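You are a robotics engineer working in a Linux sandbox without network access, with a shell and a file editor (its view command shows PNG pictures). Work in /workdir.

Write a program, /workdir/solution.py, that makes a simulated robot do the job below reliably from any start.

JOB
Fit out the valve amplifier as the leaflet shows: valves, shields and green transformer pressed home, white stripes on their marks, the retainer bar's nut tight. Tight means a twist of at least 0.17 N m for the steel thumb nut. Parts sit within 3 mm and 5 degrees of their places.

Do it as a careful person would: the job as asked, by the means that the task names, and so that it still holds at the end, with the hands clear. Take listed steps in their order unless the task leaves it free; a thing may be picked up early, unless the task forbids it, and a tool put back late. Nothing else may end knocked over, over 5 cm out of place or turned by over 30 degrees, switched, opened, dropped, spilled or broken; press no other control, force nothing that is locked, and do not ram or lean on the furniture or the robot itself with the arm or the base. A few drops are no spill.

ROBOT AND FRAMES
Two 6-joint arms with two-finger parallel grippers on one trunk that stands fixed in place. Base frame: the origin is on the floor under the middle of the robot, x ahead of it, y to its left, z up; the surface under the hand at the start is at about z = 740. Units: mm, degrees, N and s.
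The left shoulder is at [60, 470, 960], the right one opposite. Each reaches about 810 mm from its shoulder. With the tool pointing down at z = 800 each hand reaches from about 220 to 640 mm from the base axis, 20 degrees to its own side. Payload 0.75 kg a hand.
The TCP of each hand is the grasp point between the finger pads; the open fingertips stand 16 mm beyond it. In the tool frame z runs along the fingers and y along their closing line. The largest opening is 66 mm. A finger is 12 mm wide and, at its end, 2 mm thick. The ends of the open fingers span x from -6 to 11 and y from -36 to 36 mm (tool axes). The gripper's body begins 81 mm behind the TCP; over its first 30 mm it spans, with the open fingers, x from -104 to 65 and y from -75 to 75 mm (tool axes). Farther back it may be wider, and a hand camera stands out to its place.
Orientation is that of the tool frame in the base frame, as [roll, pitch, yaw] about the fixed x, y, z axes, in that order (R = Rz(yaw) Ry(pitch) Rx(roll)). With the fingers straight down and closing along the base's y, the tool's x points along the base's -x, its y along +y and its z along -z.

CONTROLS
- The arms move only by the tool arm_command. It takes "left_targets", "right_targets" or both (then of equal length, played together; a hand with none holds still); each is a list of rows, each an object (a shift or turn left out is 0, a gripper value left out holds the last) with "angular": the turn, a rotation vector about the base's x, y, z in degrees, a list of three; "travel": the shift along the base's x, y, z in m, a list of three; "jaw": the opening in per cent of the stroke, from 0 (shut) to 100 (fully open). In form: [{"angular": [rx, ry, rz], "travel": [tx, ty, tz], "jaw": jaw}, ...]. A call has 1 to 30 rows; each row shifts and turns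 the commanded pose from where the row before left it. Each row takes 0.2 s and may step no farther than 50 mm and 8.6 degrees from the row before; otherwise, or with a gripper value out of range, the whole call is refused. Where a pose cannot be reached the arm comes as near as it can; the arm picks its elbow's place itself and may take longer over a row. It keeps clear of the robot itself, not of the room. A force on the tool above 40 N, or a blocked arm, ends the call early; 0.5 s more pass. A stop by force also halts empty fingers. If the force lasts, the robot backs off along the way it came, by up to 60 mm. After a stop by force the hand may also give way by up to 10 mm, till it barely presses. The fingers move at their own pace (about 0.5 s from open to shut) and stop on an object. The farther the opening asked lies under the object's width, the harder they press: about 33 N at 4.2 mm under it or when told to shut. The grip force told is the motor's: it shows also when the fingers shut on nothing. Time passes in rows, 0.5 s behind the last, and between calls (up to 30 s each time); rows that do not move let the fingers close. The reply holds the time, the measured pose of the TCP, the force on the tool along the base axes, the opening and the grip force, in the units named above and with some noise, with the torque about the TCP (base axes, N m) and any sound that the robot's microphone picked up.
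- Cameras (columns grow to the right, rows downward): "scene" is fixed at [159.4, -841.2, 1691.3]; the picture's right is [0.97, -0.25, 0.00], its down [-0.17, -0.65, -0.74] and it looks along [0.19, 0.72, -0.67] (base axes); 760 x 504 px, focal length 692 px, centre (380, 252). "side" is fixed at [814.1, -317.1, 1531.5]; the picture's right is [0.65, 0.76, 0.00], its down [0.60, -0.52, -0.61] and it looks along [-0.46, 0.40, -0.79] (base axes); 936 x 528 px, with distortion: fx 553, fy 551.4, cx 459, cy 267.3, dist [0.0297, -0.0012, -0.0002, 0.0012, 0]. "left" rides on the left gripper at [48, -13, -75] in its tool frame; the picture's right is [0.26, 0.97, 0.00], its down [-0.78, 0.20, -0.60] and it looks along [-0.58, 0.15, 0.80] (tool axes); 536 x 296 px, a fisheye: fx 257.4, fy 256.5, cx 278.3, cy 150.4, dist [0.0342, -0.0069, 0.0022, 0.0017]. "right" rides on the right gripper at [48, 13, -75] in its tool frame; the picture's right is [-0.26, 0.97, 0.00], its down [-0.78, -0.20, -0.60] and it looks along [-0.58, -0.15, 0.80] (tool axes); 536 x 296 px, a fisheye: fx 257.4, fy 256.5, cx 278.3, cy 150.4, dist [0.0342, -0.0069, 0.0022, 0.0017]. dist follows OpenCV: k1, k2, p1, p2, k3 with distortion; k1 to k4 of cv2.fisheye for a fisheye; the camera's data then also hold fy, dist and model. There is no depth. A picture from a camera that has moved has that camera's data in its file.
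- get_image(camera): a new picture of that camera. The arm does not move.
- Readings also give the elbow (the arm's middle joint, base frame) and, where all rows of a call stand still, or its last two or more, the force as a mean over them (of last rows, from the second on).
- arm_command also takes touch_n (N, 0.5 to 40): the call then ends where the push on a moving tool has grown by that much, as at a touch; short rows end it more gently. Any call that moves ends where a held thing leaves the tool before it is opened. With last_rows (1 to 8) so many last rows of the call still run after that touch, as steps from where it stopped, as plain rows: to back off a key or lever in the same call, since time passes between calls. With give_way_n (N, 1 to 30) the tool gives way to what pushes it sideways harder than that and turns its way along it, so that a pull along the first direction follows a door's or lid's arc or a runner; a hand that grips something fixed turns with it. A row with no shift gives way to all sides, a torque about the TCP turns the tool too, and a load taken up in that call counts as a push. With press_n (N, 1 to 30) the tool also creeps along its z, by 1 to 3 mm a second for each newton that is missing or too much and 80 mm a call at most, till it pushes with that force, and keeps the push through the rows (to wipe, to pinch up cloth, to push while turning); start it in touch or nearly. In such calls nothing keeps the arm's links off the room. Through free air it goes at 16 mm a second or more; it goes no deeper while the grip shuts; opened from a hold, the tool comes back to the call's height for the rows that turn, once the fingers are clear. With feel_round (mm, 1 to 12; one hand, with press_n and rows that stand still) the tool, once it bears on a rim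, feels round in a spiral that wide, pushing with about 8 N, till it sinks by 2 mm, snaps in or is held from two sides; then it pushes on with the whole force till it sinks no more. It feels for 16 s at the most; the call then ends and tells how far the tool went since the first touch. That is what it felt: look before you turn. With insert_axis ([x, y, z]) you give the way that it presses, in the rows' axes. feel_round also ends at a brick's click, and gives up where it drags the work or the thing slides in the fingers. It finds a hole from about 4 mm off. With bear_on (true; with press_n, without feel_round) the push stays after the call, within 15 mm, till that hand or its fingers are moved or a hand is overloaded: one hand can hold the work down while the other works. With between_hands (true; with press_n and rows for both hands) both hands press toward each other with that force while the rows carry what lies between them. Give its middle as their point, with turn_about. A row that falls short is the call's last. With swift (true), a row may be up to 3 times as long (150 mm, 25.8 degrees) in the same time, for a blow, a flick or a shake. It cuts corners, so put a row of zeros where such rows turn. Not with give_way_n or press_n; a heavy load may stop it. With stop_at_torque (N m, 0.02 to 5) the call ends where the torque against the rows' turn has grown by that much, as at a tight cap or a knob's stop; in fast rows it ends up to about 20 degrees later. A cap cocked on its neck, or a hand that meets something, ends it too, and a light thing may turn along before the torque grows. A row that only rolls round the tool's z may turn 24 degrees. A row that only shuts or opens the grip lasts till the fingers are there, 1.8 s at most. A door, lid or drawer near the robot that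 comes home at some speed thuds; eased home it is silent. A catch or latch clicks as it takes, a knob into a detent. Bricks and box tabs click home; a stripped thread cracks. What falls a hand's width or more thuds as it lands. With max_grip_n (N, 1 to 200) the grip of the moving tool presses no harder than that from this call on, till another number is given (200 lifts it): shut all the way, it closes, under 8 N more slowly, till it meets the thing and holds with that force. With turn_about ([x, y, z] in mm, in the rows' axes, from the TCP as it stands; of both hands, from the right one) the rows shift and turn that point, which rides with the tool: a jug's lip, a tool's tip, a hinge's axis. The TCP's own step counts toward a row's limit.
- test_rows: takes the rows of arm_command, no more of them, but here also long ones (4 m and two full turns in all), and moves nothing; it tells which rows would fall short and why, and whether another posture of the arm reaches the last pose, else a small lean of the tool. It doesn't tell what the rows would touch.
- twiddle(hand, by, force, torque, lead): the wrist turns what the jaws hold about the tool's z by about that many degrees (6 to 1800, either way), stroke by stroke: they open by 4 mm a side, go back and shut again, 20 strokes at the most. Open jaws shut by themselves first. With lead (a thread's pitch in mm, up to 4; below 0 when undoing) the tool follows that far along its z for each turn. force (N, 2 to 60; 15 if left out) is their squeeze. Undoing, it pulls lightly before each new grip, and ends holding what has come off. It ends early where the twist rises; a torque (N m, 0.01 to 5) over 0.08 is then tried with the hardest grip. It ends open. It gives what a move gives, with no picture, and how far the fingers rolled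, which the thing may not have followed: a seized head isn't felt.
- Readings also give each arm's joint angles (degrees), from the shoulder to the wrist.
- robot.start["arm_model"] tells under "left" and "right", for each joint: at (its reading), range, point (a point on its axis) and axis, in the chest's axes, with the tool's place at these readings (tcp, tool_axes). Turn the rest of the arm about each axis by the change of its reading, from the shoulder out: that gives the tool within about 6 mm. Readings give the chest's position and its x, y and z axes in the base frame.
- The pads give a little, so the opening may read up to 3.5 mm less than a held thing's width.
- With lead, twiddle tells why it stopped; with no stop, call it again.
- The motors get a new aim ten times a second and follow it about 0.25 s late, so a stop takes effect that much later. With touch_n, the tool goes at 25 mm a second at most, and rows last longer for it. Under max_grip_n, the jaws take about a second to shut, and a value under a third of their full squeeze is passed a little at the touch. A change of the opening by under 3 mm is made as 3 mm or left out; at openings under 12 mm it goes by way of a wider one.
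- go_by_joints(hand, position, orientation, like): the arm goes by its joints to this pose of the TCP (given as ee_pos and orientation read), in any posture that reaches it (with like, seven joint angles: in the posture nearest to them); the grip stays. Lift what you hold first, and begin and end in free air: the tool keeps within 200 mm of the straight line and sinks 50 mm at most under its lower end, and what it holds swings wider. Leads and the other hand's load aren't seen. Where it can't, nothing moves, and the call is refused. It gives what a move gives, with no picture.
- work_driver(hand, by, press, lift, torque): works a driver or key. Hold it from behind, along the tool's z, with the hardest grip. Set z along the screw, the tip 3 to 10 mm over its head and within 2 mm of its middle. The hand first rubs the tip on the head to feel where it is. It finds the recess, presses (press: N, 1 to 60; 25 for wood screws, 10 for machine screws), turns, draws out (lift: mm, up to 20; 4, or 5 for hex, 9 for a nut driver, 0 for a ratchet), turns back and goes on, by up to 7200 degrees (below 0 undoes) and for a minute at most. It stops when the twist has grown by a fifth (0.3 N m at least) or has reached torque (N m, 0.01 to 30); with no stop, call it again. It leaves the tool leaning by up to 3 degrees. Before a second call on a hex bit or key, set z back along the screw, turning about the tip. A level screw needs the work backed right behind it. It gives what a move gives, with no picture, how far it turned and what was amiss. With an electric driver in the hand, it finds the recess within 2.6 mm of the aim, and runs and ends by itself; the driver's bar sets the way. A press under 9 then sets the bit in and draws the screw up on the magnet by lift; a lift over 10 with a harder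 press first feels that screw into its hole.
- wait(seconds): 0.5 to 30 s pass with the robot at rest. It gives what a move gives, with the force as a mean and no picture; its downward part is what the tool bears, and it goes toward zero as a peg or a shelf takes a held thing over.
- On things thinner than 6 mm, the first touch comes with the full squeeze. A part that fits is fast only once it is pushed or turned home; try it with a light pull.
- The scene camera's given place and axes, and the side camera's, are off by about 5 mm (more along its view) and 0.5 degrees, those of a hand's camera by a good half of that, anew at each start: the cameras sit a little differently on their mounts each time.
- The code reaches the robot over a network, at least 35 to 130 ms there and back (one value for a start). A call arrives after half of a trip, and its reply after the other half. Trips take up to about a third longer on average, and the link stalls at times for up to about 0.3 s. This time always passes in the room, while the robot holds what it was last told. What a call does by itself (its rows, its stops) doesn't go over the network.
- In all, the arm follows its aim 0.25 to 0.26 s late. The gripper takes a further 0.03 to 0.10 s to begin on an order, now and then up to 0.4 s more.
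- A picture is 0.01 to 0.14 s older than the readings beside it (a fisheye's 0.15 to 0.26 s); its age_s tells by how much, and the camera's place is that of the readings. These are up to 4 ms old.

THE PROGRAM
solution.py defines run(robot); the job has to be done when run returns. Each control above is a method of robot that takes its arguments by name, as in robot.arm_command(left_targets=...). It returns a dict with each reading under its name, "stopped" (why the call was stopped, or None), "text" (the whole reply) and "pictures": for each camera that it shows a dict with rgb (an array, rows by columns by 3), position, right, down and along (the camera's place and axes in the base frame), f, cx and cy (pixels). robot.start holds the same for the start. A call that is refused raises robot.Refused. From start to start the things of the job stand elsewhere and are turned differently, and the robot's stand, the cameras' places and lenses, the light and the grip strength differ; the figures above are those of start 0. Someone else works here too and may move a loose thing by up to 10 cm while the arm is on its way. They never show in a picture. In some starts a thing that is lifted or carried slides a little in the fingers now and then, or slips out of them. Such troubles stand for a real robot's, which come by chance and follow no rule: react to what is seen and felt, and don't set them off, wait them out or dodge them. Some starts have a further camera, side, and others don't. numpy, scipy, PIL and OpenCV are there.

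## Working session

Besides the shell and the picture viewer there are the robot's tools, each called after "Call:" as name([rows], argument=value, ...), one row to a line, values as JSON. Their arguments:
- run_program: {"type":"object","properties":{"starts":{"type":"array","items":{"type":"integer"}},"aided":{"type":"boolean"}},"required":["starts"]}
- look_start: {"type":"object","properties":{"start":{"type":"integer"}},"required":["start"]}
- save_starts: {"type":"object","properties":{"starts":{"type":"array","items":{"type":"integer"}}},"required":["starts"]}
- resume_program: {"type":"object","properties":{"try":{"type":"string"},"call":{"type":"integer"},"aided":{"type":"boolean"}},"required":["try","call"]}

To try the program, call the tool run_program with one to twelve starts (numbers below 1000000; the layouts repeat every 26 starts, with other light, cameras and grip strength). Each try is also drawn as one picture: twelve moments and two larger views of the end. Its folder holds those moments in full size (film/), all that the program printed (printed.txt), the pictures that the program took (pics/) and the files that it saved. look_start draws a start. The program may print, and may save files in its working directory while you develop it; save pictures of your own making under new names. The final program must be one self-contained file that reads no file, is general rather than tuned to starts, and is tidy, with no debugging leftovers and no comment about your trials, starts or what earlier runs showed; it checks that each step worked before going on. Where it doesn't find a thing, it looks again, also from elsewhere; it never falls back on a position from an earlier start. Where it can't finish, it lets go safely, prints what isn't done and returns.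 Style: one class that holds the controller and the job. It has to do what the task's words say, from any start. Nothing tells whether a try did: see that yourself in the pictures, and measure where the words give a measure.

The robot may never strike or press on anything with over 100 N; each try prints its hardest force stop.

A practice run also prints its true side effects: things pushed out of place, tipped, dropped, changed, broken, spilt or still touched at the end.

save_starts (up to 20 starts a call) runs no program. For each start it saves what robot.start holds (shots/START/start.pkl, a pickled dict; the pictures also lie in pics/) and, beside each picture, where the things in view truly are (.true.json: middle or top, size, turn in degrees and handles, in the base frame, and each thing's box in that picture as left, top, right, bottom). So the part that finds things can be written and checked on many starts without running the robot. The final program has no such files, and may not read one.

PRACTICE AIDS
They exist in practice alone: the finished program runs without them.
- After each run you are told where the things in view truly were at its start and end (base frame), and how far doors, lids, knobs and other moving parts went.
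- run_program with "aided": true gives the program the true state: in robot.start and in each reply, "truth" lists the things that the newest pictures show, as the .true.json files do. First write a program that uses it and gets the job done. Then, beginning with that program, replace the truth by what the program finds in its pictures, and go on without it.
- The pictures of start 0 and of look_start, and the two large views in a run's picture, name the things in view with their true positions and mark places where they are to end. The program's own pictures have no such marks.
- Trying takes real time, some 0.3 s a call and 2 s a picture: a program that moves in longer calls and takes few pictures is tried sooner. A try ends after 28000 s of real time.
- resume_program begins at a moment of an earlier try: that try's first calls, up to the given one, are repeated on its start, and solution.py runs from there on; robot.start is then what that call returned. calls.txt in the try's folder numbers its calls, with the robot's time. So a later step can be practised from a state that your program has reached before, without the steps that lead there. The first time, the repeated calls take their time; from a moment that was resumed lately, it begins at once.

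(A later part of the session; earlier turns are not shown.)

```bash
cd /workdir; cat src/75_fit.py src/80_job.py src/99_run.py
```

```text
    # ---------------------------------------------------------------- putting parts on the amplifier

    def sight_again(self, views):
        """Corrects the amplifier's pose as this hand sees it; once the bar is on, that tells best where the post is."""
        arm, views = views[0].arm, [self.past_load(view) for view in views]
        sighting = self.sight_amp(views, arm.amp, (3.0, 0.7), (7, 3, 2, 1.5))
        if self.filled("bar", POST):
            foot, frame = self.home_pose("bar", POST, sighting.amp if len(views) == 1 else arm.amp)
            fit = self.fit(views, "bar", foot, frame, (5.0, 5.0, 3.0, 1.0, 1.0, 8.0) if len(views) == 1 else (2.0, 2.0, 1.0, 1.0, 1.0, 8.0), (7, 3, 2))
            if fit.share > 0.45:
                arm.amp = (fit.foot - sighting.amp[1] @ np.append(POST, POST_SHOULDER - DECK), sighting.amp[1])
                return
        if sighting.share > 0.45:
            arm.amp = sighting.amp
        elif len(views) == 1:
            self.lost.append(self.amp[0])
            raise Trouble("the amplifier is not where it was")

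    def line_up(self, arm, spot, level):
        """Brings the held part's foot over a spot of the amplifier by sight."""
        part, arm.amp = arm.holds, self.amp
        frame, merit = self.best_turn(arm, *self.home_pose(part.kind, spot), False)
        if merit < min(part.merit, 0.0) - 3.0:
            raise Trouble(f"the {NAMES[part.kind]} is held wrongly for its place")
        frame = arm.amp[1].T @ frame

        def over(height):
            return self.hand_for(part, self.on_amp(*spot, level + height, arm.amp), arm.amp[1] @ frame)

        points = self.on_amp(*spot, level) + rings({"bar": (45.0, -35.0), "nut": (30.0, -13.0)}.get(part.kind, (20.0, 0.0)))[::4]
        self.travel(arm, self.vantage(arm, *over(14.0), points, self.solids(part)), rest=2)
        views = [self.inspect(arm)]
        self.sight_again(views)
        self.travel(arm, self.joints_for(arm, *over(14.0)), rest=2)
        self.sight_again(views + [self.inspect(arm)])
        self.move(arm, *over(6.0), 6.0, rest=2)
        self.settle(arm, part.inside[0], self.on_amp(*spot, level + 6.0, arm.amp), 4.0, 2.0)

    def turn_of(self, arm, part, frame):
        """How far the part in this hand is turned about the upright of these axes."""
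        return bearing(frame.T @ self.held_pose(arm, part.inside)[1][:, 0])

    def free_turns(self, arm, part, foot, frame):
        """How far the hand can go round a seated part, either way from where it is."""
        turns = np.arange(-240.0, 241.0, 4.0)
        places, axes = self.hand_for(part, foot, frame @ spin(2, self.turn_of(arm, part, frame) + turns))
        merit = self.rate(arm, part.kind, foot, frame, places, axes, self.solids(part))
        free = merit > min(merit[50:71].max() - 2.5, 2.0, merit[60] - 0.3)
        return -4.0 * np.argmin(np.append(free[59::-1], False)), 4.0 * np.argmin(np.append(free[61:], False))

    def swivel(self, arm, foot, frame, angle, **options):
        """Carries the hand round the axis of the seated part that it holds, bearing on it lightly."""
        part, strain = arm.holds, self.strain(arm, foot, 2.0)
        start, joints, path = self.turn_of(arm, part, frame), arm.joints, []
        count = int(abs(angle) / 6.0) + 1
        for share in np.arange(1, count + 1) / count:
            joints = self.joints_for(arm, *self.hand_for(part, foot, frame @ spin(2, start + share * angle)), joints)
            path.append(joints + strain)
        self.follow(arm, path, rest=2, **options)

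    def regrip(self, arm, foot, frame, angle):
        """Lets a seated part go and takes it again this much farther round."""
        part = arm.holds
        self.put_at(part, foot, frame @ spin(2, self.turn_of(arm, part, frame)))
        self.release(arm)
        part.inside = (part.planned[0], part.planned[1] @ spin(2, bearing(part.planned[1].T @ part.inside[1][:, 0]) - angle))
        self.set_jaw(arm, self.opening_for(arm, part, *self.hand_for(part, foot, part.frame)), 1)
        self.reach_for(arm, part)
        self.clasp(arm, part)
        part.doubt = np.hypot(part.doubt, 0.7)

    def turn_by(self, arm, foot, frame, angle):
        """Turns a seated part, with new grips where the hand runs out of room."""
        part = arm.holds
        for _ in range(16):
            low, high = self.free_turns(arm, part, foot, frame)
            step = np.clip(angle, low - 2.0, high + 2.0)
            if abs(step) < min(abs(angle), 12.0):
                self.regrip(arm, foot, frame, np.clip(-angle - 12.0 * np.sign(angle), low, high))
                continue
            before = self.turn_of(arm, part, frame)
            self.swivel(arm, foot, frame, step)
            angle -= step + wrap(self.turn_of(arm, part, frame) - before - step)
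            if abs(angle) < 0.7:
                return
        raise Trouble(f"there is no room to turn the {NAMES[part.kind]}")

    def face(self, arm, foot, frame, angle):
        """Takes a seated part anew this much farther round, turning it back first as far as the hand lacks room."""
        while abs(angle) > 12.0:
            low, high = self.free_turns(arm, arm.holds, foot, frame)
            if high - low < 12.0:
                raise Trouble(f"there is no room to turn the {NAMES[arm.holds.kind]}")
            back = np.clip(np.clip(angle, low, high) - angle, low, high)
            if abs(back) > 4.0:
                self.swivel(arm, foot, frame, back)
            step = np.clip(angle, low - back, high - back)
            self.regrip(arm, foot, frame, step)
            angle -= step

    def stripe_to_mark(self, arm, foot, frame):
        """Takes a seated part so that the camera sees its stripe squarely, and turns it from there to the mark."""
        part = arm.holds
        for _ in range(8):
            view = self.inspect(arm, False)
            self.read_stripe(part, [view])
            camera, turn = bearing((view.place - part.foot) @ part.frame), self.turn_of(arm, part, frame)
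            if part.doubt < 2.3 and abs(turn) < 1.2:
                return
            if part.doubt < 2.3:
                self.turn_by(arm, foot, frame, -turn)
                part.doubt = min(part.doubt, 2.2)
            elif np.isfinite(part.doubt):
                self.face(arm, foot, frame, -camera)
            else:
                angles = wrap(np.arange(360.0) - camera)
                self.face(arm, foot, frame, angles[np.argmax(ndimage.uniform_filter1d(np.exp(-part.looked), 80, mode="wrap") * (400.0 - np.abs(angles)))])
        raise Trouble(f"the stripe of the {NAMES[part.kind]} could not be brought to its mark")

    def stripe_miss(self, part):
        """Looks at a fitted part from the side of its mark; gives how far the stripe is off it."""
        view, solids = self.lookout(part), self.solids(part)
        arm, arm.amp = view.arm, self.amp
        self.travel(arm, view.joints, rest=3)
        views = [self.look(arm)]
        self.sight_again(views)
        foot, frame = self.home_pose(part.kind, part.seat, arm.amp)
        fit = self.fit(views, part.kind, foot, frame, (2.0, 2.0, 1.0, 1.0, 1.0, 0.01), (4, 2, 2), TELLTALES[part.kind][0], solids)
        seen = self.new_part(part.kind, fit.foot, fit.frame, fit.share)
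        self.read_stripe(seen, views, solids)
        return bearing(frame.T @ seen.frame[:, 0])

    def true_up(self, part):
        """Checks the stripe of a fitted part; while it is off its mark, the part is twisted loose and pressed home anew."""
        for _ in range(3):
            miss = self.stripe_miss(part)
            if abs(miss) < 2.7:
                return
            move = self.grip_in_place(part)
            self.take(move)
            arm, foot = move.arm, self.spot(move.arm, part.inside[0])
            self.turn_by(arm, foot, self.home_pose(part.kind, part.seat, arm.amp)[1], -miss)
            part.others = None
            self.touch_down(arm, part.inside[0], foot - 2.0 * UP, False)
            self.press_home(arm, foot)

    def plug_in(self, arm, spot):
        """Seats the held valve or transformer in its socket, turns it to its mark and presses it home."""
        part = arm.holds
        if not part.seat:
            self.line_up(arm, spot, RIM)
            sunk = self.land(arm, part.inside[0], self.on_amp(*spot, RIM, arm.amp), RIM - SHAPES[part.kind].home)
            if sunk < (1.5 if part.kind == "small" else 5.0):
                raise Trouble(f"the {NAMES[part.kind]} did not go into its socket")
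            part.seat = spot
        foot = self.spot(arm, part.inside[0])
        if part.kind in STRIPES and part.others is None:
            self.stripe_to_mark(arm, foot, self.home_pose(part.kind, spot, arm.amp)[1])
        self.touch_down(arm, part.inside[0], foot - 2.0 * UP, part.kind not in STRIPES)
        self.press_home(arm, foot)
        if part.kind in STRIPES:
            self.true_up(part)

    def press_home(self, arm, foot):
        """Presses the seated part till it snaps in; one that was in before and only doubted need not snap."""
        part = arm.holds
        self.press(arm, foot)
        if not part.home:
            if part.others is None:
                raise Trouble(f"the {NAMES[part.kind]} did not snap in")
            self.suspect(part.others)
        self.leave_home(arm, part.seat)

    def leave_home(self, arm, spot):
        part = arm.holds
        part.seat, part.home, part.others = spot, spot, None
        self.put_at(part, *self.home_pose(part.kind, spot))
        self.release(arm)

    def cover(self, arm, spot):
        """Lowers the held shield over a small valve and presses it onto the socket."""
        part, shoulder = arm.holds, SHAPES["small"].home + SHAPES["small"].height - 5.5
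        if not part.seat:
            self.line_up(arm, spot, shoulder + 3.0)
            point, axes, rim = part.inside[0], self.tool_pose(arm)[1], self.on_amp(*spot, RIM, arm.amp)
            self.aim_over(arm, point, self.on_amp(*spot, shoulder, arm.amp))
            if self.touch_down(arm, point, self.on_amp(*spot, shoulder - 2.0, arm.amp), False) > 1.5 or not self.lower(arm, point, rim + 2.0 * UP, axes):
                raise Trouble("the shield does not slide down over its valve")
            self.settle(arm, point, rim + 3.5 * UP, 0.6, 2.5)
            if self.touch_down(arm, point, rim - 8.0 * UP) > 4.5 and not self.seek(arm, point, rim, 2.8):
                raise Trouble("the shield does not go over its socket")
            part.seat = spot
            self.touch_down(arm, point, rim - 10.0 * UP)
            if not self.filled("small", spot):
                raise Trouble("a small valve popped out under its shield")
        self.press_home(arm, self.spot(arm, part.inside[0]))

    def onto_post(self, arm, depth):
        """Lines the hole of the held part up with the post and lets it sink this far."""
        part = arm.holds
        self.line_up(arm, POST, POST_TOP)
        if self.land(arm, part.inside[0], self.on_amp(*POST, POST_TOP, arm.amp), depth) < 3.5:
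            raise Trouble(f"the {NAMES[part.kind]} did not go onto the post")

    def lay_bar(self, arm, spot):
        """Lowers the bar over the post till it lies on the post's shoulder and the large valves."""
        self.onto_post(arm, 12.0)
        home, point = self.home_pose("bar", spot, arm.amp)[0], arm.holds.inside[0]
        if self.touch_down(arm, point, home - 2.0 * UP) > 4.5 and not self.seek(arm, point, home, 2.0):
            raise Trouble("the retainer bar does not come down on the valves")
        self.leave_home(arm, spot)

    def stroke(self, arm, foot, frame, angle):
        """Turns the nut by a stroke; tells whether the twist stopped it."""
        try:
            self.swivel(arm, foot, frame, angle, stop_at_torque=TIGHT)
        except Trouble:
            if "torque" not in (self.reply["stopped"] or ""):
                raise
            return True
        return False

    def screw_on(self, arm, spot):
        """Sets the nut on the post and turns it down, stroke by stroke, till the twist stops it twice running."""
        part = arm.holds
        if not part.seat:
            self.onto_post(arm, 9.0)
            part.seat = spot
        foot, frame, stops = self.spot(arm, part.inside[0]), arm.amp[1], 0
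        while part.turned < 2.0 * 360.0 * NUT_RUN / PITCH:
            low, high = self.free_turns(arm, part, foot, frame)
            if high - low < 12.0:
                raise Trouble("there is no room to turn the thumb nut")
            if low > -20.0:
                self.regrip(arm, foot, frame, min(high, 150.0 + low))
                low -= min(high, 150.0 + low)
            before = self.turn_of(arm, part, frame)
            stops = stops + 1 if self.stroke(arm, foot, frame, low) else 0
            turn = abs(wrap(self.turn_of(arm, part, frame) - before))
            if stops > 1 and turn < 15.0 and part.turned > 180.0 * NUT_RUN / PITCH:
                self.leave_home(arm, spot)
                return
            part.turned += max(turn, 10.0)
            foot = foot - UP * PITCH * turn / 360.0 * (part.turned < 360.0 * NUT_RUN / PITCH)
        raise Trouble("the thumb nut does not get tight")

    # ---------------------------------------------------------------- the job

    def take_stock(self, views):
        """Finds the bench, the fixtures and the parts in the views of a survey."""
        self.find_bench(views)
        self.find_fixtures(views)
        self.find_loose(views)
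        self.back = max([self.back] + [part.foot[0] + SHAPES[part.kind].radius + 20.0 for part in self.parts])
        for bar in self.loose("bar"):
            self.fixtures.append(np.array([*bar.foot[:2], bearing(bar.frame[:, 0]), 20.0, 24.0, 0.0, TABLE + 20.0]))
        self.failures = dict.fromkeys(self.steps(), 0)

    def steps(self):
        """The places to fill, in the leaflet's order; where that is free, the awkward ones first."""
        valves = self.in_order([(kind, spot) for kind, spots in SOCKETS.items() for spot in spots])
        return valves + self.in_order([("shield", spot) for spot in SOCKETS["small"]], valves) + [("bar", POST), ("nut", POST)]

    def filled(self, kind, spot):
        return any(part.kind == kind and part.home == spot for part in self.parts)

    def advance(self, kind, spot):
        """Carries one part: to its place, or out of harm's way."""
        if self.lost or not any(part.kind == kind and part.seat in (None, spot) for part in self.parts):
            self.look_again()
        arm = next((arm for arm in self.arms.values() if arm.holds), None)
        if arm is None:
            move = self.next_move(kind, spot)
            if move.merit < -12.5:
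                raise Trouble(f"neither hand can take the {NAMES[kind]} to its place")
            arm = move.arm
            move.part.tried.append((arm, move.axes))
            self.take(move)
            if move.aside or not move.part.seat:
                self.lift(arm)
            if move.aside:
                return self.set_down(arm, *move.aside)
        elif arm.holds.kind != kind or arm.holds.misses % 2 == 0:
            return self.put_away(arm)
        arm.holds.misses += 1
        return {"shield": self.cover, "bar": self.lay_bar, "nut": self.screw_on}.get(kind, self.plug_in)(arm, spot)

    def recover(self):
        """Gets the hands into free air after a step has gone wrong; a part that is fast is left where it is."""
        for arm in self.arms.values():
            part, height = arm.holds, self.tool_pose(arm)[0][2]
            if part and part.seat and (part.home or part.turned or part.others is not None):
                self.release(arm)
            elif part and height < 950.0:
                self.lift(arm)
            elif height < 950.0:
                self.rise(arm, min(height + 80.0, 960.0))

    def work(self):
        """Fills place after place; a step that goes wrong is tried again, or later where the order is free."""
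        troubled = False
        for _ in range(80):
            left = [step for step in self.failures if not self.filled(*step)]
            step = min(left, key=lambda step: (STAGES[step[0]], self.failures[step] // 3), default=None)
            if step is None or self.failures[step] >= 9:
                return
            try:
                if troubled:
                    self.recover()
                troubled = False
                self.advance(*step)
            except (Trouble, self.robot.Refused) as trouble:
                print(f"{NAMES[step[0]]}: {trouble}")
                self.failures[step], troubled = self.failures[step] + 1, True

    def withdraw(self):
        """Puts down what the hands still hold and takes them clear."""
        for attempt in range(3):
            try:
                self.recover()
                for arm in self.arms.values():
                    if arm.holds and attempt < 2:
                        self.put_away(arm)
                    self.retire(arm)
                return
            except (Trouble, self.robot.Refused) as trouble:
                print(trouble)

    def run(self):
        try:
            self.take_stock(self.survey())
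            self.work()
        except (Trouble, self.robot.Refused) as trouble:
            print(trouble)
        self.withdraw()
        left = {kind: count - sum(part.kind == kind and bool(part.home) for part in self.parts) for kind, count in COUNTS.items()}
        left = ", ".join(f"{count} {NAMES[kind]}" for kind, count in left.items() if count)
        print(f"Not fitted: {left}." if left else "The amplifier is fitted out.")
def run(robot):
    Fitter(robot).run()
```

```bash
cd /workdir/dev; cat e18.py harness.py lib.py t20.py vw.py build.py
```

```text
def checkpoint(robot):
    import glob, re
    t = robot.start['t']; best = None
    for p in sorted(glob.glob(f'/workdir/runs/*_start{here()}/printed.txt'), reverse=True):
        for name, call, tt in re.findall(r'dump (\S+) call (\d+) t (\S+)', open(p).read()):
            if abs(float(tt) - t) < .051: return load(robot, os.path.dirname(p) + f'/{name}.pkl')
def run(robot):
    watch(); t0 = time.time()
    if robot.start['t'] > 1:
        F, d = checkpoint(robot); upgrade(F)
        if not F.parts: F.take_stock(d['views'])
        if not F.failures: F.failures = dict.fromkeys(d['steps'], 0)
        F.failures = dict.fromkeys(F.failures, 0)
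        del d
    else:
        F = Fitter(Spy(robot)); Log.quiet = True; views = F.survey(); dump(F, 'survey', views=views); Log.quiet = False; Log.views = []
        F.take_stock(views); del views
    try:
        F.work()
    except Exception:
        traceback.print_exc()
    dump(F, f'm{Log.k}', views=Log.views)
    F.withdraw()
    print('END', {k: v for k, v in F.failures.items() if v}, 'left', [s for s in F.failures if not F.filled(*s)], 'real %.0f cpu %.0f' % (time.time() - t0, time.process_time()))
import pickle, time, traceback, os
np.set_printoptions(precision=2, suppress=True, linewidth=170)
class Spy:
    def __init__(s, robot, first=0):
        s.r = robot; s.start = robot.start; s.Refused = robot.Refused; s.n = first; s.log = []; s.trace = None; s.truth = robot.start.get('truth')
    def __getattr__(s, name):
        def call(**kw):
            o = getattr(s.r, name)(**kw); s.n += 1
            if 'heard' in o.get('text', ''): print('   HEARD', s.n, [l for l in o['text'].split('\n') if 'heard' in l])
            if o.get('stopped') and 'torque' not in o['stopped']: print('   STOPPED', s.n, o['stopped'][:90])
            if s.trace and name == 'arm_command': s.trace(o)
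            if o.get('truth'): s.truth = o['truth']
            s.log.append((s.n, name, kw, {k: v for k, v in o.items() if k != 'pictures'}))
            return o
        return call
def slim(F, views):
    for v in views:
        v.layers = {}
def dump(F, name, **extra):
    d = {k: v for k, v in F.__dict__.items() if k != 'robot'}
    class P(pickle.Pickler):
        def reducer_override(self, o):
            if type(o) is Record and hasattr(o, 'layers'):
                st = dict(o.__dict__); st['layers'] = {}; st['rgb'] = np.clip(o.rgb, 0, 255).astype(np.uint8)
                return Record, (), st
            return NotImplemented
    P(open(name + '.pkl', 'wb')).dump(dict(state=d, call=F.robot.n, log=F.robot.log, **extra)); F.robot.log = []
    print('dump', name, 'call', F.robot.n, 't', F.reply['t'])
def load(robot, path):
    d = pickle.load(open(path, 'rb')); F = Fitter.__new__(Fitter); F.__dict__.update(d['state']); F.robot = Spy(robot, d['call'])
    F.outlines = {}
    if not hasattr(F, 'field'): F.field = np.full(FIELD_SIZE, 99.0, np.float32)
    for a in F.arms.values():
        if not hasattr(a, 'aim'): a.aim = a.joints + a.lead; a.slid = np.zeros(6)
    for v in list(d.get('views', [])) + [s.view for s in F.sightings]:
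        if v.rgb is not None: v.rgb = np.clip(np.rint(v.rgb), 0, 255).astype(np.uint8)
    return F, d
def truth_things(s):
    import glob, json
    th = {}
    for f in glob.glob(f'/workdir/shots/{s%26}/pics/*.true.json'):
        for t in json.load(open(f))['things']: th[(t['name'], tuple(t['centre']))] = t
    return list(th.values())
def from_truth(F, s):
    th = truth_things(s); a = [t for t in th if t['name'] == 'valve amplifier'][0]
    off = F.on_amp(0, 1, DECK)[:2] - a['centre'][:2]; F.parts = []; F.fixtures = []; F.body = F.body_cloud(); F.back = 680.
    for t in th:
        k = {'large valve': 'large', 'small valve': 'small', 'green transformer': 'green', 'valve shield': 'shield', 'steel thumb nut': 'nut', 'retainer bar': 'bar'}.get(t['name'])
        c = np.array(t['centre'], float) + [*off, 0]; z = t['size']
        if k and k != 'bar': F.parts.append(Record(kind=k, c=c, t=t, solid=np.array([*c[:2], 0, 0, 0, z[0] / 2 if t['tilt'] < 45 else 30, t['foot_top_z'][1]])))
        elif k: F.parts.append(Record(kind=k, c=c, t=t, solid=np.array([*c[:2], t['yaw'], z[0] / 2, z[1] / 2, 0, t['foot_top_z'][1]])))
        elif t['name'] != 'valve amplifier': F.fixtures.append(np.array([*c[:2], t['yaw'], z[0] / 2, z[1] / 2, 0, t['foot_top_z'][1]]))
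def recal(F):
    old = F.sightings; F.sightings = []
    for g in old: F.add_sighting(F.sight_amp(g.view, F.amp, (4, 2), (4, 2, 1.5)))
    F.calibrate(); F.calibrate()
def near(F, x, y): return min(F.parts, key=lambda p: np.hypot(p.c[0] - x, p.c[1] - y))
def closeup(F, arm, target, turn, lean, dist, off=22):
    target = np.array(target, float); axes = attitude(bearing(target - arm.shoulder) + turn, lean)
    for d in np.arange(dist, 300, 8.):
        place = target - axes @ (d * np.array([-np.sin(np.radians(off)), 0, np.cos(np.radians(off))]) + (48, 0, -75))
        if F.inverse(arm, place, axes)[1] < 580 and F.clearance(arm, place, axes, arm.gap, F.solids(arm.holds), arm.holds and arm.holds.cloud) > 12:
            return F.joints_for(arm, place, axes)
def show(F, arm, tag=''):
    p, A = F.tool_pose(arm); r = F.reply; s = arm.side
    extra = [l for l in r['text'].split('\n') if not any(k in l for k in ('_ee_pos', '_orientation', '_force', '_torque', '_gripper', 'joint angles', '_elbow', 'chest', 'mean force', 'joints allow', 'stopped in')) and not l.startswith('t:')]
    print(f'{tag:10s} #{F.robot.n} t{r["t"]:.1f} pad', p + A @ PAD, 'lean %.1f roll %.1f head %.1f' % (np.degrees(np.arccos(-A[2, 2])), np.degrees(A[2, 1]), bearing(A[:, 1]) - 90), 'F', np.array(r[s + '_force']), 'tq %.1f %.1f Tz %.2f Tt %.2f' % (*tq_of(F, arm)[1:3], r[s + '_torque'][2], r[s + '_torque'] @ A[:, 2]), 'gap', arm.gap, r[s + '_gripper_force'], r['stopped'] or '', ' | '.join(extra))
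def at(point, axes): return np.array(point, float) - axes @ PAD, axes
def lead_for(F, arm, force, point, joints=None):
    joints = arm.joints if joints is None else joints
    _, _, pts, dirs = F.forward(arm, joints + F.offsets(arm, joints))
    tq = np.sum(dirs * np.cross(point - pts, force), axis=1) / 1000
    return tq / STIFFNESS + np.clip(tq / STIFFNESS * 3, -FRICTION, FRICTION)
def tru(F, name):
    F.robot.get_image(camera='side')
    c = min((F.tool_pose(a)[0] for a in F.arms.values()), key=lambda p: p[2])
    for t in sorted([t for t in F.robot.truth if name in t['name']], key=lambda t: np.linalg.norm(t['centre'] - c))[:1]: print('   truth', t['name'], t['centre'], t['yaw'], t['tilt'], t['foot_top_z'])
def cloud_for(arm, F, c, r, z0, z1):
    p, A = F.tool_pose(arm); pts = np.vstack([F.circle((c[0], c[1], z), r, 8)[0] for z in np.linspace(z0, z1, 5)]); return (pts - p) @ A
def slopes_of(F, arm, point):
    _, _, pts, dirs = F.forward(arm, arm.joints + F.offsets(arm, arm.joints))
    return np.radians(np.cross(dirs, point - pts).T)
def fine_change(F, arm, point, shift):
    S = slopes_of(F, arm, point) * (1, 1, 0, 1, 1, 0)
    return np.linalg.solve(S.T @ S + np.diag([0.05, 0.05, 1, 0.2, 0.05, 1]), S.T @ shift)
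def bear(F, arm, point, base, force):
    tq = np.degrees(slopes_of(F, arm, point)).T @ (-UP * force) / 1000
    return base + tq / STIFFNESS + FRICTION * (0, 1, 0, 0, 0, 0)
def true_of(F, name, c):
    F.robot.get_image(camera='side')
    return sorted([t for t in F.robot.truth if name in t['name']], key=lambda t: np.linalg.norm(np.array(t['centre'][:2]) - c[:2]))[0]
def xpick(F, arm, p, heading, lean, h, gap, views, r):
    c = p.c[:2]; A = attitude(heading, lean); foot, top = p.t['foot_top_z']
    F.travel(arm, F.joints_for(arm, *at([*c, top + 30], A))); F.set_jaw(arm, gap)
    F.move(arm, *at([*c, foot + h], A)); F.settle(arm, PAD, np.array([*c, foot + h])); show(F, arm, 'at'); views.append(F.look(arm))
    F.set_jaw(arm, 0); show(F, arm, 'shut'); views.append(F.look(arm))
    p.cloud = cloud_for(arm, F, c, r, foot, top); arm.holds = p; h = F.spot(arm)[2] - foot
    F.move(arm, *at([*c, foot + h + 60], A)); show(F, arm, 'up'); views.append(F.look(arm))
    return h
def xseek(F, arm, s, G, drop=2.5, calls=8, force=2.5, grow=1.2, r0=1.0):
    base = arm.joints + fine_change(F, arm, s, G - F.spot(arm) - 2.5 * UP)
    F.send(arm, [bear(F, arm, s, base, 1.5)], rest=2); out = [F.spot(arm) - G]; k = 0
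    while F.spot(arm)[2] > G[2] - drop and k < calls:
        aims = []
        for u in np.arange(4 * k, 4 * k + 4) + 1:
            ch = fine_change(F, arm, s, (r0 + u / 12 * grow) * compass(np.array(u * 30.)))
            aims.append(bear(F, arm, s, base, force) + ch + np.sign(ch) * FRICTION * (1, 0, 0, 1, 1, 0) * .7)
        F.send(arm, aims); k += 1; out.append(F.spot(arm) - G)
    print('   seek', *[o.round(1) for o in out])
def xpress(F, arm, s, name, forces=(4, 8, 12, 15, 18, 21, 24, 27, 30)):
    base = arm.joints.copy()
    for f in forces:
        F.send(arm, [bear(F, arm, s, base, f)], rest=2); show(F, arm, f'f{f}')
        if 'heard' in F.reply['text'] or F.reply['stopped']: break
    tru(F, name)
    F.send(arm, [arm.joints], rest=2); show(F, arm, 'relax')
def parts_from_truth(F):
    for p in F.parts:
        t = p.t; p.frame = spin(2, t['yaw']); p.foot = np.array([*p.c[:2], t['foot_top_z'][0]]); p.solid = F.solid_of(p.kind, p.foot, p.frame); p.home = None
def xmove(F, p, foot, frame, views, skip=()):
    so = F.solids(p); src = F.grip_tables(p.kind, p.foot, p.frame, so)
    so2 = F.solids(p, *skip); so2 = so2[(np.hypot(*(so2[:, :2] - foot[:2]).T) > 2) | (so2[:, 6] < 803) | (p.kind == 'bar')]
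    dst = F.grip_tables(p.kind, foot, frame, so2); m = F.best_move(src, dst); arm = m.arm; sh = SHAPES[p.kind]
    i, j = m.source.merit[m.index].argmax(), m.target.merit[m.index].argmax()
    P, A = m.source.places[m.index][i], m.source.axes[m.index][i]; P2, A2 = m.target.places[m.index][j], m.target.axes[m.index][j]
    print(p.kind, arm.side, 'merit %.1f' % m.merit, sh.grips[m.index[0]], LEANS[m.index[1]], bearing(A[:, 1]) - 90, bearing(A2[:, 1]) - 90)
    pad = np.array([PAD[0], 0, sh.depth])
    F.travel(arm, F.joints_for(arm, *F.raised(arm, F.joints_for(arm, P, A), P[2] + sh.height - sh.grips[m.index[0]][1] + 30))); F.set_jaw(arm, 2 * sh.radius + 16); views.append(F.look(arm))
    F.move(arm, P + 6 * UP, A); F.settle(arm, pad, P + A @ pad); show(F, arm, 'at'); views.append(F.look(arm))
    F.set_jaw(arm, 0); show(F, arm, 'shut'); views.append(F.look(arm))
    P, A1 = F.tool_pose(arm); p.cloud = (p.foot + F.cloud_of(p.kind) @ p.frame.T - P) @ A1; arm.holds = p
    p.infoot = (p.foot - P) @ A1; p.infoot[1] = 0
    F.move(arm, *F.raised(arm, arm.joints, P[2] + 50)); views.append(F.look(arm))
    return arm, A2
def xhover(F, arm, p, goal, A, views, name, up=25):
    F.travel(arm, F.joints_for(arm, goal + up * UP - A @ p.infoot, A), rest=2); views.append(F.look(arm))
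    F.move(arm, goal + 4 * UP - A @ p.infoot, A); F.settle(arm, p.infoot, goal + 3 * UP, 0.4); show(F, arm, 'near'); views.append(F.look(arm)); tru(F, name)
    return F.spot(arm) - 3 * UP
def xdone(F, arm, p, foot, frame, views, name):
    F.set_jaw(arm, 2 * SHAPES[p.kind].radius + 12); arm.holds = None; p.foot, p.frame = foot, frame; p.solid = F.solid_of(p.kind, foot, frame); views.append(F.look(arm))
    F.move(arm, *F.raised(arm, arm.joints, p.solid[6] + 40)); tru(F, name); views.append(F.look(arm))
def orbit(F, arm, centre, angle, step=5., rise=0., start=None):
    joints = arm.joints if start is None else start; P, A = F.tool_pose(arm, joints); path = []
    n = int(abs(angle) / step) + 1
    for u in np.arange(1, n + 1) / n:
        R = spin(2, angle * u); joints = F.joints_for(arm, centre + R @ (P - centre) + UP * rise * u, R @ A, joints); path.append(joints)
    return path
def xset(F, arm, p, foot, A, views, name):
    G = xhover(F, arm, p, foot, A, views, name)
    for k in range(4):
        pass; show(F, arm, 'down')
        if F.spot(arm)[2] < G[2] + .7: break
    tru(F, name); F.send(arm, [arm.joints]); xdone(F, arm, p, foot, np.eye(3), views, name)
def xinsert(F, arm, p, q, A, views, name, press=True):
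    s = F.on_amp(*q, RIM + 1); G = xhover(F, arm, p, s, A, views, name)
    xseek(F, arm, s, G); show(F, arm, 'sought'); tru(F, name); views.append(F.look(arm))
    if press: xpress(F, arm, s, name)

def tracer(F, arm):
    def t(o):
        keep = (arm.joints, F.reply); F.take_readings(o); show(F, arm, '  .'); arm.joints, F.reply = keep
    F.robot.trace = t

def tq_of(F, arm):
    P, A, pts, dirs = F.forward(arm, arm.joints); r = F.reply
    return -np.sum(dirs * (np.array(r[arm.side + '_torque']) + np.cross(P - 200 * A[:, 2] - pts, r[arm.side + '_force']) / 1000), 1)


def fmt(x, n=1): return np.array2string(np.round(np.asarray(x, float), n), separator=',').replace(' ', '')
class Log:
    depth = 0; views = []; quiet = False; nut = False; k = 0; cap = 6; fit = Record(share=0., change=np.zeros(6))
def watch():
    def hook(name, after, before=None):
        f = getattr(Fitter, name)
        def g(self, *a, **k):
            n = getattr(self.robot, 'n', 0); st = before(self, *a, **k) if before else None
            try: r = f(self, *a, **k)
            except Trouble as e: print(f'  {name} raised: {e}'); raise
            m = after(self, r, st, *a, **k)
            if m and not Log.quiet: print(f'  #{self.robot.n} {name}({self.robot.n - n}) {m}')
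            return r
        setattr(Fitter, name, g)
    def look(F, r, st, arm): Log.views.append(r); r.tag = len(Log.views) - 1; r.held = None
    hook('look', look)
    def nm(F, r, st, kind, spot):
        if r.merit < -90: return f'==== {kind} {spot}: {r.part.kind} at {fmt(r.part.foot, 0)} NO MOVE'
        ax = r.part.frame.T @ r.axes
        return f'==== {kind} {spot}: {r.part.kind} at {fmt(r.part.foot, 0)} {r.arm.side} merit {r.merit:.1f} lean {np.degrees(np.arctan2(np.cross(ax[:, 1], UP) @ ax[:, 2], -ax[2, 2])):.0f} head {bearing(r.axes[:, 1]) - 90:.0f} h {((r.place + r.axes @ PAD - r.part.foot) @ r.part.frame)[2]:.0f} aside {r.aside and fmt(r.aside[0], 0)} t {F.reply["t"]:.0f}'
    hook('next_move', nm)
    def cf(F, r, st, part, views, steps):
        views[-1].held = (part.kind, part.foot, part.frame)
        return f'v{views[-1].tag} score {part.score:.2f} moved {fmt(part.foot - st)} z {part.foot[2]:.1f} tilt {fmt(np.degrees(part.frame[:2, 2]))}'
    hook('confirm', cf, lambda F, part, views, steps: part.foot)
    def fit(F, r, st, *a, **k): Log.fit0 = getattr(Log, 'fit', r); Log.fit = r
    hook('fit', fit)
    def ins(F, r, st, arm, carried=True):
        p = arm.holds; r.held = (p.kind, p.foot, p.frame)
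        return f'v{r.tag} share {Log.fit0.share:.2f}/{Log.fit.share:.2f} change {fmt((Log.fit0 if carried else Log.fit).change[:5])} gap {arm.gap}' + (f' SLIP {fmt(p.gripped[0] - st[0])}' if p.gripped is not st else '')
    hook('inspect', ins, lambda F, arm, *a: arm.holds.gripped)
    hook('read_stripe', lambda F, r, st, part, *a: part.kind in STRIPES and f'doubt {part.doubt:.1f} dir {bearing(part.frame[:, 0]):.1f} true {tdir(F, part)}')
    def sa(F, r, st, *a, **k): Log.sight = r
    hook('sight_amp', sa)
    def sg(F, r, st, views):
        r = views[-1].amp = views[-1].arm.amp
        return f'fit {Log.fit.share:.2f} share {Log.sight.share:.2f} n {Log.sight.count} off {fmt(r[0] - F.amp[0])} {fmt(untwist(r[1] @ F.amp[1].T))}' + err(F, views[-1].arm, r)
    def err(F, arm, amp):
        p = arm.holds; T = F.robot.truth
        if not T or not p: return ''
        a = [t for t in T if t['name'] == 'valve amplifier']; foot, frame = F.held_pose(arm); c = foot + frame[:, 2] * SHAPES[p.kind].height / 2
        q = sorted([t for t in T if NAMES[p.kind].split()[0] in t['name']], key=lambda t: np.linalg.norm(t['centre'] - c))
        if not a or not q: return ''
        a, q = a[0], q[0]; tr = spin(2, -a['yaw']) @ (np.array(q['centre']) - [*a['centre'][:2], DECK]) + (0, 1, 0); es = (c - amp[0]) @ amp[1]
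        return f' | true-est (tool x,y,z) {fmt((amp[1] @ (tr - es)) @ spin(2, bearing(F.tool_pose(arm)[1][:, 1]) - 90))} tilt {q["tilt"]} est {fmt(np.degrees((amp[1].T @ frame)[:2, 2]))}'
    hook('sight_again', sg)
    def se(F, r, st, arm, point, goal, within=1.2, height=1.8):
        m = F.spot(arm, point) - goal
        if np.hypot(*m[:2]) > within or abs(m[2]) > height: return 'MISS ' + fmt(m)
    hook('settle', se)
    hook('touch_down', lambda F, r, st, arm, point, goal, *a: fmt(F.spot(arm, point) - goal))
    hook('regrip', lambda F, r, st, arm, foot, frame, angle: f'{angle:.0f} gap {arm.gap}')
    hook('aim_over', lambda F, r, st, arm, point, goal: fmt(F.spot(arm, point) - goal))
    hook('seek', lambda F, r, st, arm, point, goal, *a: f'{r} {fmt(F.spot(arm, point) - goal)}')
    hook('lower', lambda F, r, st, arm, point, goal, *a: not r and f'{r} {fmt(F.spot(arm, point) - goal)}')
    hook('press', lambda F, r, st, arm, goal: f'{bool(arm.holds.home)} {fmt(F.spot(arm, arm.holds.inside[0]) - goal)} turn {F.turn_of(arm, arm.holds, F.home_pose(arm.holds.kind, arm.holds.seat, arm.amp)[1]):.1f} from {st:.1f}', lambda F, arm, goal: F.turn_of(arm, arm.holds, F.home_pose(arm.holds.kind, arm.holds.seat, arm.amp)[1]))
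    def sw(F, r, st, arm, foot, frame, angle, **k):
        m = f'{angle:.1f} turn {F.turn_of(arm, arm.holds, frame):.1f} off {fmt(F.spot(arm, arm.holds.inside[0]) - foot)} Tz {F.reply[arm.side + "_torque"][2]:.2f}'
        if arm.holds.kind == 'nut' and F.robot.truth and Log.nut:
            F.robot.get_image(camera='side'); m += ' ' + ' '.join(f"{t['name'][:9]} {fmt(t['centre'], 0)} {t['yaw']}" for t in F.robot.truth if t['name'][:5] in ('steel', 'retai') or 'valve ampl' in t['name']) + ' large ' + str([t['centre'][2] for t in F.robot.truth if 'large' in t['name']])
        return m
    hook('swivel', sw)
    def pre(F, kind, spot):
        if sum(F.failures.values()) > Log.cap: raise RuntimeError('cap')
        dump(F, f'm{Log.k}', views=Log.views); Log.views = []; Log.k += 1
    def state(F, r, st, kind, spot):
        return 'state ' + ' '.join(f"{t['name'][:2] + t['name'].split()[-1][:2]}:{t['centre'][2]:.0f}" + (f"/{t['yaw']:.0f}" if t['name'][:2] in ('la', 'gr', 're') or 'ampl' in t['name'] else '') + (f"~{t['tilt']}" if t['tilt'] else '') for t in F.robot.truth or [] if t['centre'][2] > 815 and t['name'][:5] in ('large', 'small', 'green', 'valve', 'retai', 'steel'))
    hook('advance', state, pre)
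    hook('look_again', lambda F, r, st: ' '.join(f'{p.kind}{fmt(p.foot, 0)}{p.score:.2f}' for p in F.loose()))
    hook('take_stock', lambda F, r, st, views: ' '.join(f'{p.kind}{fmt(p.foot, 0)}{p.score:.2f}' for p in F.loose()))
    def sm(F, r, st, part):
        Log.views[-1].held = (part.kind, Log.fit.foot, Log.fit.frame); a = [t['yaw'] for t in F.robot.truth or [] if 'ampl' in t['name']]; q = tdir(F, part)
        return f'{r:.1f} fit {Log.fit.share:.2f} true {wrap(q[0] + 90 - a[0]) if a and q else None}'
    hook('stripe_miss', sm)
    sus = Fitter.suspect
    Fitter.suspect = staticmethod(lambda parts: (print('   SUSPECTS', [(p.kind, p.seat) for p in parts]), sus(parts)))
    hook('stroke', lambda F, r, st, arm, foot, frame, angle: r and f'STOP {F.reply["stopped"]} turned {wrap(F.turn_of(arm, arm.holds, frame) - st):.0f} ' + sw(F, r, st, arm, foot, frame, angle), lambda F, arm, foot, frame, angle: F.turn_of(arm, arm.holds, frame))
def tdir(F, p):
    q = sorted([t for t in F.robot.truth or [] if NAMES[p.kind].split()[0] in t['name']], key=lambda t: np.linalg.norm(t['centre'] - p.foot - 30 * UP))
    return q and (wrap(q[0]['yaw'] - 90), q[0]['tilt'])
def upgrade(F):
    for k, v in dict(lost=[], rounds=0, failures={}).items(): F.__dict__.setdefault(k, v)
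    F.pops = []
    for p in F.parts:
        if not hasattr(p, 'doubt'): p.doubt = 5. if p.stripe_known else np.inf
        for k, v in dict(seat=p.home, others=None, turned=0., tried=[], merit=0.).items(): p.__dict__.setdefault(k, v)
    for a in F.arms.values():
        a.__dict__.setdefault('amp', F.amp)
        if not hasattr(a, 'view'): a.view = [s.view for s in F.sightings if s.view.arm is a][-1]
def here():
    return int(os.getcwd().split('start')[-1].split('_')[0])
import sys,os,pickle,time,json,glob
sys.path.insert(0,os.path.dirname(os.path.abspath(__file__)))
import build
open('/tmp/core_%d.py'%os.getpid(),'w').write(build.core())
exec(compile(build.core(),'/tmp/core_%d.py'%os.getpid(),'exec'))
from mont import mont
np.set_printoptions(precision=2, suppress=True, linewidth=170)
class Fake:
    Refused=Exception
    def __init__(s,start): s.start=start
def things(s):
    th={}
    for f in glob.glob(f'/workdir/shots/{s%26}/pics/*.true.json'):
        for t in json.load(open(f))['things']: th[(t['name'],tuple(t['centre']))]=t
    return list(th.values())
def draw(view,pts,col=(0,255,255),im=None,k=3):
    if im is None: im=cv2.resize(np.clip(view.rgb,0,255).astype(np.uint8),None,fx=k,fy=k,interpolation=cv2.INTER_CUBIC)
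    for p in np.reshape(pts,(-1,2)):
        if np.all(np.abs(p)<5000): cv2.circle(im,tuple(np.rint((p+.5)*k-.5).astype(int).tolist()),1,col,-1)
    return im
exec(open(os.path.dirname(os.path.abspath(__file__))+'/harness.py').read())
def get(path):
    F,d=load(Fake({}),path); return F,d
def slab(views,O,U,W,ur,vr,res,grid=10,gamma=.65):
    uu,vv=np.meshgrid(np.arange(*ur,res),np.arange(vr[1],vr[0],-res)); P=np.array(O,float)+uu[...,None]*U+vv[...,None]*W; ims=[]
    for v in views:
        uv=Fitter.project(v,P).astype(np.float32); ims.append(cv2.remap(v.rgb,uv[...,0],uv[...,1],cv2.INTER_CUBIC))
    im=(255*np.clip(np.median(ims,0)/255,0,1)**gamma).astype(np.uint8).copy()
    if not grid: return im
    for g in range(int(np.ceil(ur[0]/grid))*grid,int(ur[1]),grid):
        x=int(round((g-ur[0])/res)); cv2.putText(im,str(g),(x-8,12),0,.3,(0,255,255))
        for g2 in range(int(np.ceil(vr[0]/grid))*grid,int(vr[1]),grid): cv2.circle(im,(x,int(round((vr[1]-g2)/res))),1,(0,255,255),-1)
    for g in range(int(np.ceil(vr[0]/grid))*grid,int(vr[1]),grid): cv2.putText(im,str(g),(1,int(round((vr[1]-g)/res))+3),0,.3,(0,255,255))
    return im
def sideview(v,P,w,zr,res,z0=740,**k):
    d=np.r_[P[:2],0]-v.place; U=unit(np.array([d[1],-d[0],0])); return slab([v],[P[0],P[1],z0],U,UP,(-w,w),zr,res,**k)
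def save(im,path='/tmp/m.png'): cv2.imwrite(path,np.ascontiguousarray(im[...,::-1]))

KIND={'large valve': 'large', 'small valve': 'small', 'green transformer': 'green', 'valve shield': 'shield', 'steel thumb nut': 'nut', 'retainer bar': 'bar', 'valve rack':'rack','wooden rest':'rest'}
SURV=sorted(glob.glob('/workdir/runs/03[12]_start*/survey.pkl'),key=lambda p:int(p.split('start')[1].split('/')[0]))
def sno(p): return int(p.split('start')[1].split('/')[0])
def truth_in(F,s):
    th=things(s); a=[t for t in th if t['name']=='valve amplifier'][0]; dy=wrap(bearing(F.amp[1][:,0])-a['yaw']); R=spin(2,dy*.5); out=[]
    for t in th:
        if t['name'] in KIND:
            c=F.on_amp(0,1,0)*(1,1,0)+R@(np.array(t['centre'],float)-[*a['centre'][:2],0]); out.append(Record(kind=KIND[t['name']],c=c,t=t))
    return out
def overlay(v,kind,foot,frame,k=4,pad=14,gamma=.7,pose=None):
    place=v.place
    E=Fitter.outline(kind,(place-foot)@frame); uv=np.vstack([Fitter.project(v,foot+p[x]@frame.T) for p,_,_,x in E])
    im=cv2.resize((255*np.clip(v.rgb/235,0,1)**gamma).astype(np.uint8),None,fx=k,fy=k,interpolation=cv2.INTER_CUBIC); draw(v,uv,(255,0,255),im,k)
    a=np.clip(uv.min(0)-pad,0,None).astype(int)*k; b=np.clip(uv.max(0)+pad,20,None).astype(int)*k
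    return im[min(a[1],im.shape[0]-8):b[1],min(a[0],im.shape[1]-8):b[0]]
def crops(F,V,c,n=5,half=55,size=260):
    c=np.array(c,float); L=[]
    for v in V:
        uv=F.project(v,c[None]); 
        if F.sample(F.layer(v,'open'),uv)[0]>.99: L.append((np.linalg.norm(c-v.place),v))
    out=[]
    for d,v in sorted(L,key=lambda e:e[0])[:n]:
        e=unit(c-v.place); U=unit(np.cross(e,[1,0,0.01])); W=np.cross(U,e)
        out.append(slab([Record(**{**v.__dict__,'rgb':v.rgb.astype(np.float32)})],c,U,W,(-half,half),(-half,half),2*half/size,grid=0,gamma=.75))
    return out
from lib import *
import resource
for p in sys.argv[1:]:
    F,d=get(glob.glob(f'/workdir/runs/{p}/survey.pkl')[0]); upgrade(F); F.parts=[];F.fixtures=[]; t0=time.process_time(); F.take_stock(d['views']); s=sno('/'+p+'/')
    T=truth_in(F,s); o=[]
    for q in F.parts:
        c=q.foot+q.frame[:,2]*SHAPES[q.kind].height/2; e=min([np.linalg.norm(t.c-c) for t in T if t.kind==q.kind] or [-1])
        o.append(f'{q.kind[:2]} {e:.0f}/{q.score:.2f}'+(f' LY{bearing(q.frame[:,2]):.0f}' if F.lies(q) else ''))
    print(p,len(F.parts),' '.join(o),'%.0fs %.0fMB'%(time.process_time()-t0,resource.getrusage(0).ru_maxrss/1e3),flush=True)
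from lib import *
def pic(F,v,k=2,ov=True):
    im=cv2.resize((255*np.clip(v.rgb/240,0,1)**.75).astype(np.uint8),None,fx=k,fy=k,interpolation=cv2.INTER_CUBIC)
    if ov and getattr(v,'held',None):
        kind,foot,frame=v.held; E=Fitter.outline(kind,(v.place-foot)@frame); draw(v,np.vstack([Fitter.project(v,foot+p[x]@frame.T) for p,_,_,x in E]),(255,0,255),im,k)
    if ov and getattr(v,'amp',None):
        E=F.amp_outline((v.place-v.amp[0])@v.amp[1]); draw(v,Fitter.project(v,v.amp[0]+np.vstack([e[0] for e in E])@v.amp[1].T),(0,255,255),im,k)
    return im
if __name__=='__main__':
    F,d=get(glob.glob('/workdir/runs/'+sys.argv[1]+'.pkl')[0]); V=d['views']; idx=[int(a) for a in sys.argv[3:]] or range(len(V))
    mont([pic(F,V[i]) for i in idx],'/tmp/m.png',int(sys.argv[2]),min(1,1.75/int(sys.argv[2])),list(idx))
import glob,sys,os
root=os.path.dirname(os.path.abspath(__file__))+'/..'
def core(): return ''.join(open(f).read() for f in sorted(glob.glob(root+'/src/[0-8]*.py')))
if __name__=='__main__':
    tail=open(root+'/dev/harness.py').read()+''.join(open(f).read() for f in sys.argv[1:]) if len(sys.argv)>1 else open(root+'/src/99_run.py').read()
    open(root+'/solution.py','w').write(core().rstrip()+'\n\n\n'+tail)
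    compile(open(root+'/solution.py').read(),'solution.py','exec')
```

```bash
cd /workdir; grep -v "^dump\|settle\|regrip\|swivel" runs/047_start27/printed.txt | cut -c1-230 | head -60; ls runs/047_start27 | head -40
```

```text
  #67 read_stripe(0) doubt inf dir -5.8 true (75.0, 0)
  #67 read_stripe(0) doubt inf dir 3.3 true (-130.0, 0)
  #67 read_stripe(0) doubt 3.9 dir 144.8 true (145.0, 0)
  #67 take_stock(0) green[621.,-58.,735.]0.84 large[547.,-107.,751.]0.72 large[472.,-107.,751.]0.66 shield[303.,205.,739.]1.06 shield[310.,42.,739.]0.76 shield[304.,128.,740.]0.71 small[380.,-151.,741.]0.78 small[357.,71.,741.]0.6
  #67 next_move(0) ==== small (-78.0, -41.0): small at [380.,-151.,741.] left merit 9.7 lean 40 head -52 h 35 aside None t 82
  #70 confirm(0) v0 score 1.25 moved [1.4,-1.2,-0.5] z 740.0 tilt [-0.,0.]
  #76 confirm(0) v1 score 1.31 moved [-1.3,1.6,2.] z 742.0 tilt [0.,0.]
  #83 inspect(1) v2 share 0.61/0.69 change [0.,-0.,0.,-0.2,0.] gap 19.1
  #85 inspect(1) v3 share 0.71/0.74 change [0.,0.3,0.5,0.1,0.] gap 19.1
  #85 sight_again(0) fit 0.74 share 0.98 n 46 off [0.8,-1.7,-3.4] [-2.1,0.2,-0.8] | true-est (tool x,y,z) [-1.2,-0.,-2.] tilt 0 est [-2.,-0.2]
  #87 inspect(1) v4 share 0.66/0.50 change [0.,0.,0.5,-0.1,0.] gap 19.1
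  #87 sight_again(0) fit 0.50 share 0.87 n 65 off [0.1,-2.3,-4.2] [-2.4,-0.1,-0.4] | true-est (tool x,y,z) [-0.7,-1.,-1.8] tilt 2 est [-0.3,-0.5]
  #96 aim_over(5) [2.4,-0.8,7.9]
  #101 touch_down(5) [-0.4,-0.4,0.3]
  #103 touch_down(2) [0.2,-0.7,3.3]
  #105 touch_down(2) [-0.1,-0.4,1.8]
   HEARD 110 ['heard: snap']
  #110 press(5) True [0.1,0.,-1.8] turn -126.6 from -126.1
  #113 advance(46) state vaam:822/76 smva:824
  #113 next_move(0) ==== small (-26.0, -41.0): small at [357.,71.,741.] left merit 10.2 lean 10 head 29 h 35 aside None t 174
  #117 confirm(0) v0 score 0.95 moved [-0.1,0.7,-0.8] z 740.0 tilt [-0.1,-0.]
  #123 confirm(0) v1 score 0.96 moved [-0.5,-0.4,1.3] z 741.3 tilt [-0.2,-0.]
  #126 inspect(1) v2 share 0.68/0.65 change [-0.,0.5,0.,0.2,0.] gap 19.5
  #128 inspect(1) v3 share 0.73/0.73 change [0.1,-0.4,0.8,0.2,0.] gap 19.5
  #128 sight_again(0) fit 0.73 share 0.91 n 93 off [-0.4,-0.5,0.2] [-0.2,-0.1,-0.2] | true-est (tool x,y,z) [-1.2,-0.3,-1.] tilt 1 est [0.4,-0.4]
  #130 inspect(1) v4 share 0.95/0.95 change [0.1,-0.3,0.6,0.1,-0.] gap 19.5
  #130 sight_again(0) fit 0.95 share 0.93 n 141 off [-0.2,-0.5,-0.2] [-0.4,-0.1,-0.2] | true-est (tool x,y,z) [-0.3,-0.,-1.3] tilt 1 est [0.,-0.2]
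  #133 aim_over(2) [-0.2,-0.2,0.]
  #135 touch_down(2) [-0.3,-0.2,3.5]
  #136 seek(1) True [0.5,-0.1,-4.]
  #138 touch_down(2) [0.2,-0.2,2.4]
  #140 touch_down(2) [0.3,-0.4,2.]
   HEARD 145 ['heard: snap']
  #145 press(5) True [-0.2,-0.4,-1.7] turn -173.4 from -173.0
  #148 advance(35) state vaam:822/76 smva:824
  #148 next_move(0) ==== small (26.0, -41.0): large at [472.,-107.,751.] right merit 11.0 lean 15 head -5 h 59 aside [280.,-38.,740.] t 238
  #153 confirm(0) v0 score 0.58 moved [-1.3,-8.9,0.8] z 751.9 tilt [-0.1,0.3]
  #160 confirm(0) v1 score 0.70 moved [-0.7,0.5,-1.3] z 750.7 tilt [0.,0.9]
  #160 read_stripe(0) doubt 2.1 dir 145.8 true (145.0, 0)
  #165 inspect(1) v2 share 0.58/0.58 change [-0.,-1.1,0.2,-1.1,-0.] gap 31.6
  #167 inspect(1) v3 share 0.47/0.47 change [-0.,-0.9,-0.6,-0.8,-0.] gap 31.6
  #173 touch_down(5) [-0.6,1.3,8.2]
  #176 advance(28) state vaam:822/76 smva:824 smva:824
  #176 next_move(0) ==== small (26.0, -41.0): large at [547.,-107.,751.] right merit 11.0 lean 15 head 63 h 59 aside [370.,-8.,740.] t 302
  #179 confirm(0) v0 score 0.83 moved [-3.5,-9.8,1.] z 752.0 tilt [-0.4,0.4]
  #187 confirm(0) v1 score 0.86 moved [-0.2,2.1,-0.1] z 751.9 tilt [-0.7,-0.]
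  #187 read_stripe(0) doubt 1.0 dir -128.7 true (-130.0, 0)
  #194 inspect(1) v2 share 0.64/0.64 change [0.1,-0.1,-0.7,-0.1,-0.] gap 31.2
  #196 inspect(1) v3 share 0.72/0.72 change [0.2,-0.8,0.4,0.4,0.] gap 31.2
  #201 touch_down(4) [0.9,-0.3,11.9]
  #204 advance(28) state vaam:822/76 smva:824
  #204 next_move(0) ==== small (26.0, -41.0): small at [545.,-16.,748.] right merit 2.2 lean 135 head 64 h 24 aside [322.,-148.,750.] t 359
  #207 confirm(0) v0 score 1.12 moved [-5.2,-11.6,2.2] z 750.7 tilt [18.7,54.2]
  #218 confirm(0) v1 score 0.84 moved [-1.8,1.3,-0.6] z 750.1 tilt [21.5,53.1]
  #226 inspect(1) v2 share 0.10/0.50 change [0.,0.3,-0.2,0.,-0.] gap 19.5
  #228 inspect(1) v3 share 0.15/0.55 change [0.,0.2,-0.2,0.1,-0.] gap 19.5 SLIP [7.7,1.,-9.7]
  #232 touch_down(3) [0.9,-1.2,17.1]
  #235 advance(31) state vaam:822/76 smva:824 smva:824
  #235 next_move(0) ==== small (26.0, -41.0): small at [323.,-149.,753.] right merit 9.2 lean 50 head 0 h 30 aside [480.,-88.,740.] t 410
  #238 confirm(0) v0 score 0.61 moved [6.5,-0.,-3.] z 750.4 tilt [55.,-15.9]
calls.txt
film
film.png
m0.pkl
m1.pkl
m10.pkl
m11.pkl
m12.pkl
m13.pkl
m14.pkl
m15.pkl
m16.pkl
m2.pkl
m3.pkl
m4.pkl
m5.pkl
m6.pkl
m7.pkl
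m8.pkl
m9.pkl
pics
printed.txt
solution.py
survey.pkl
```

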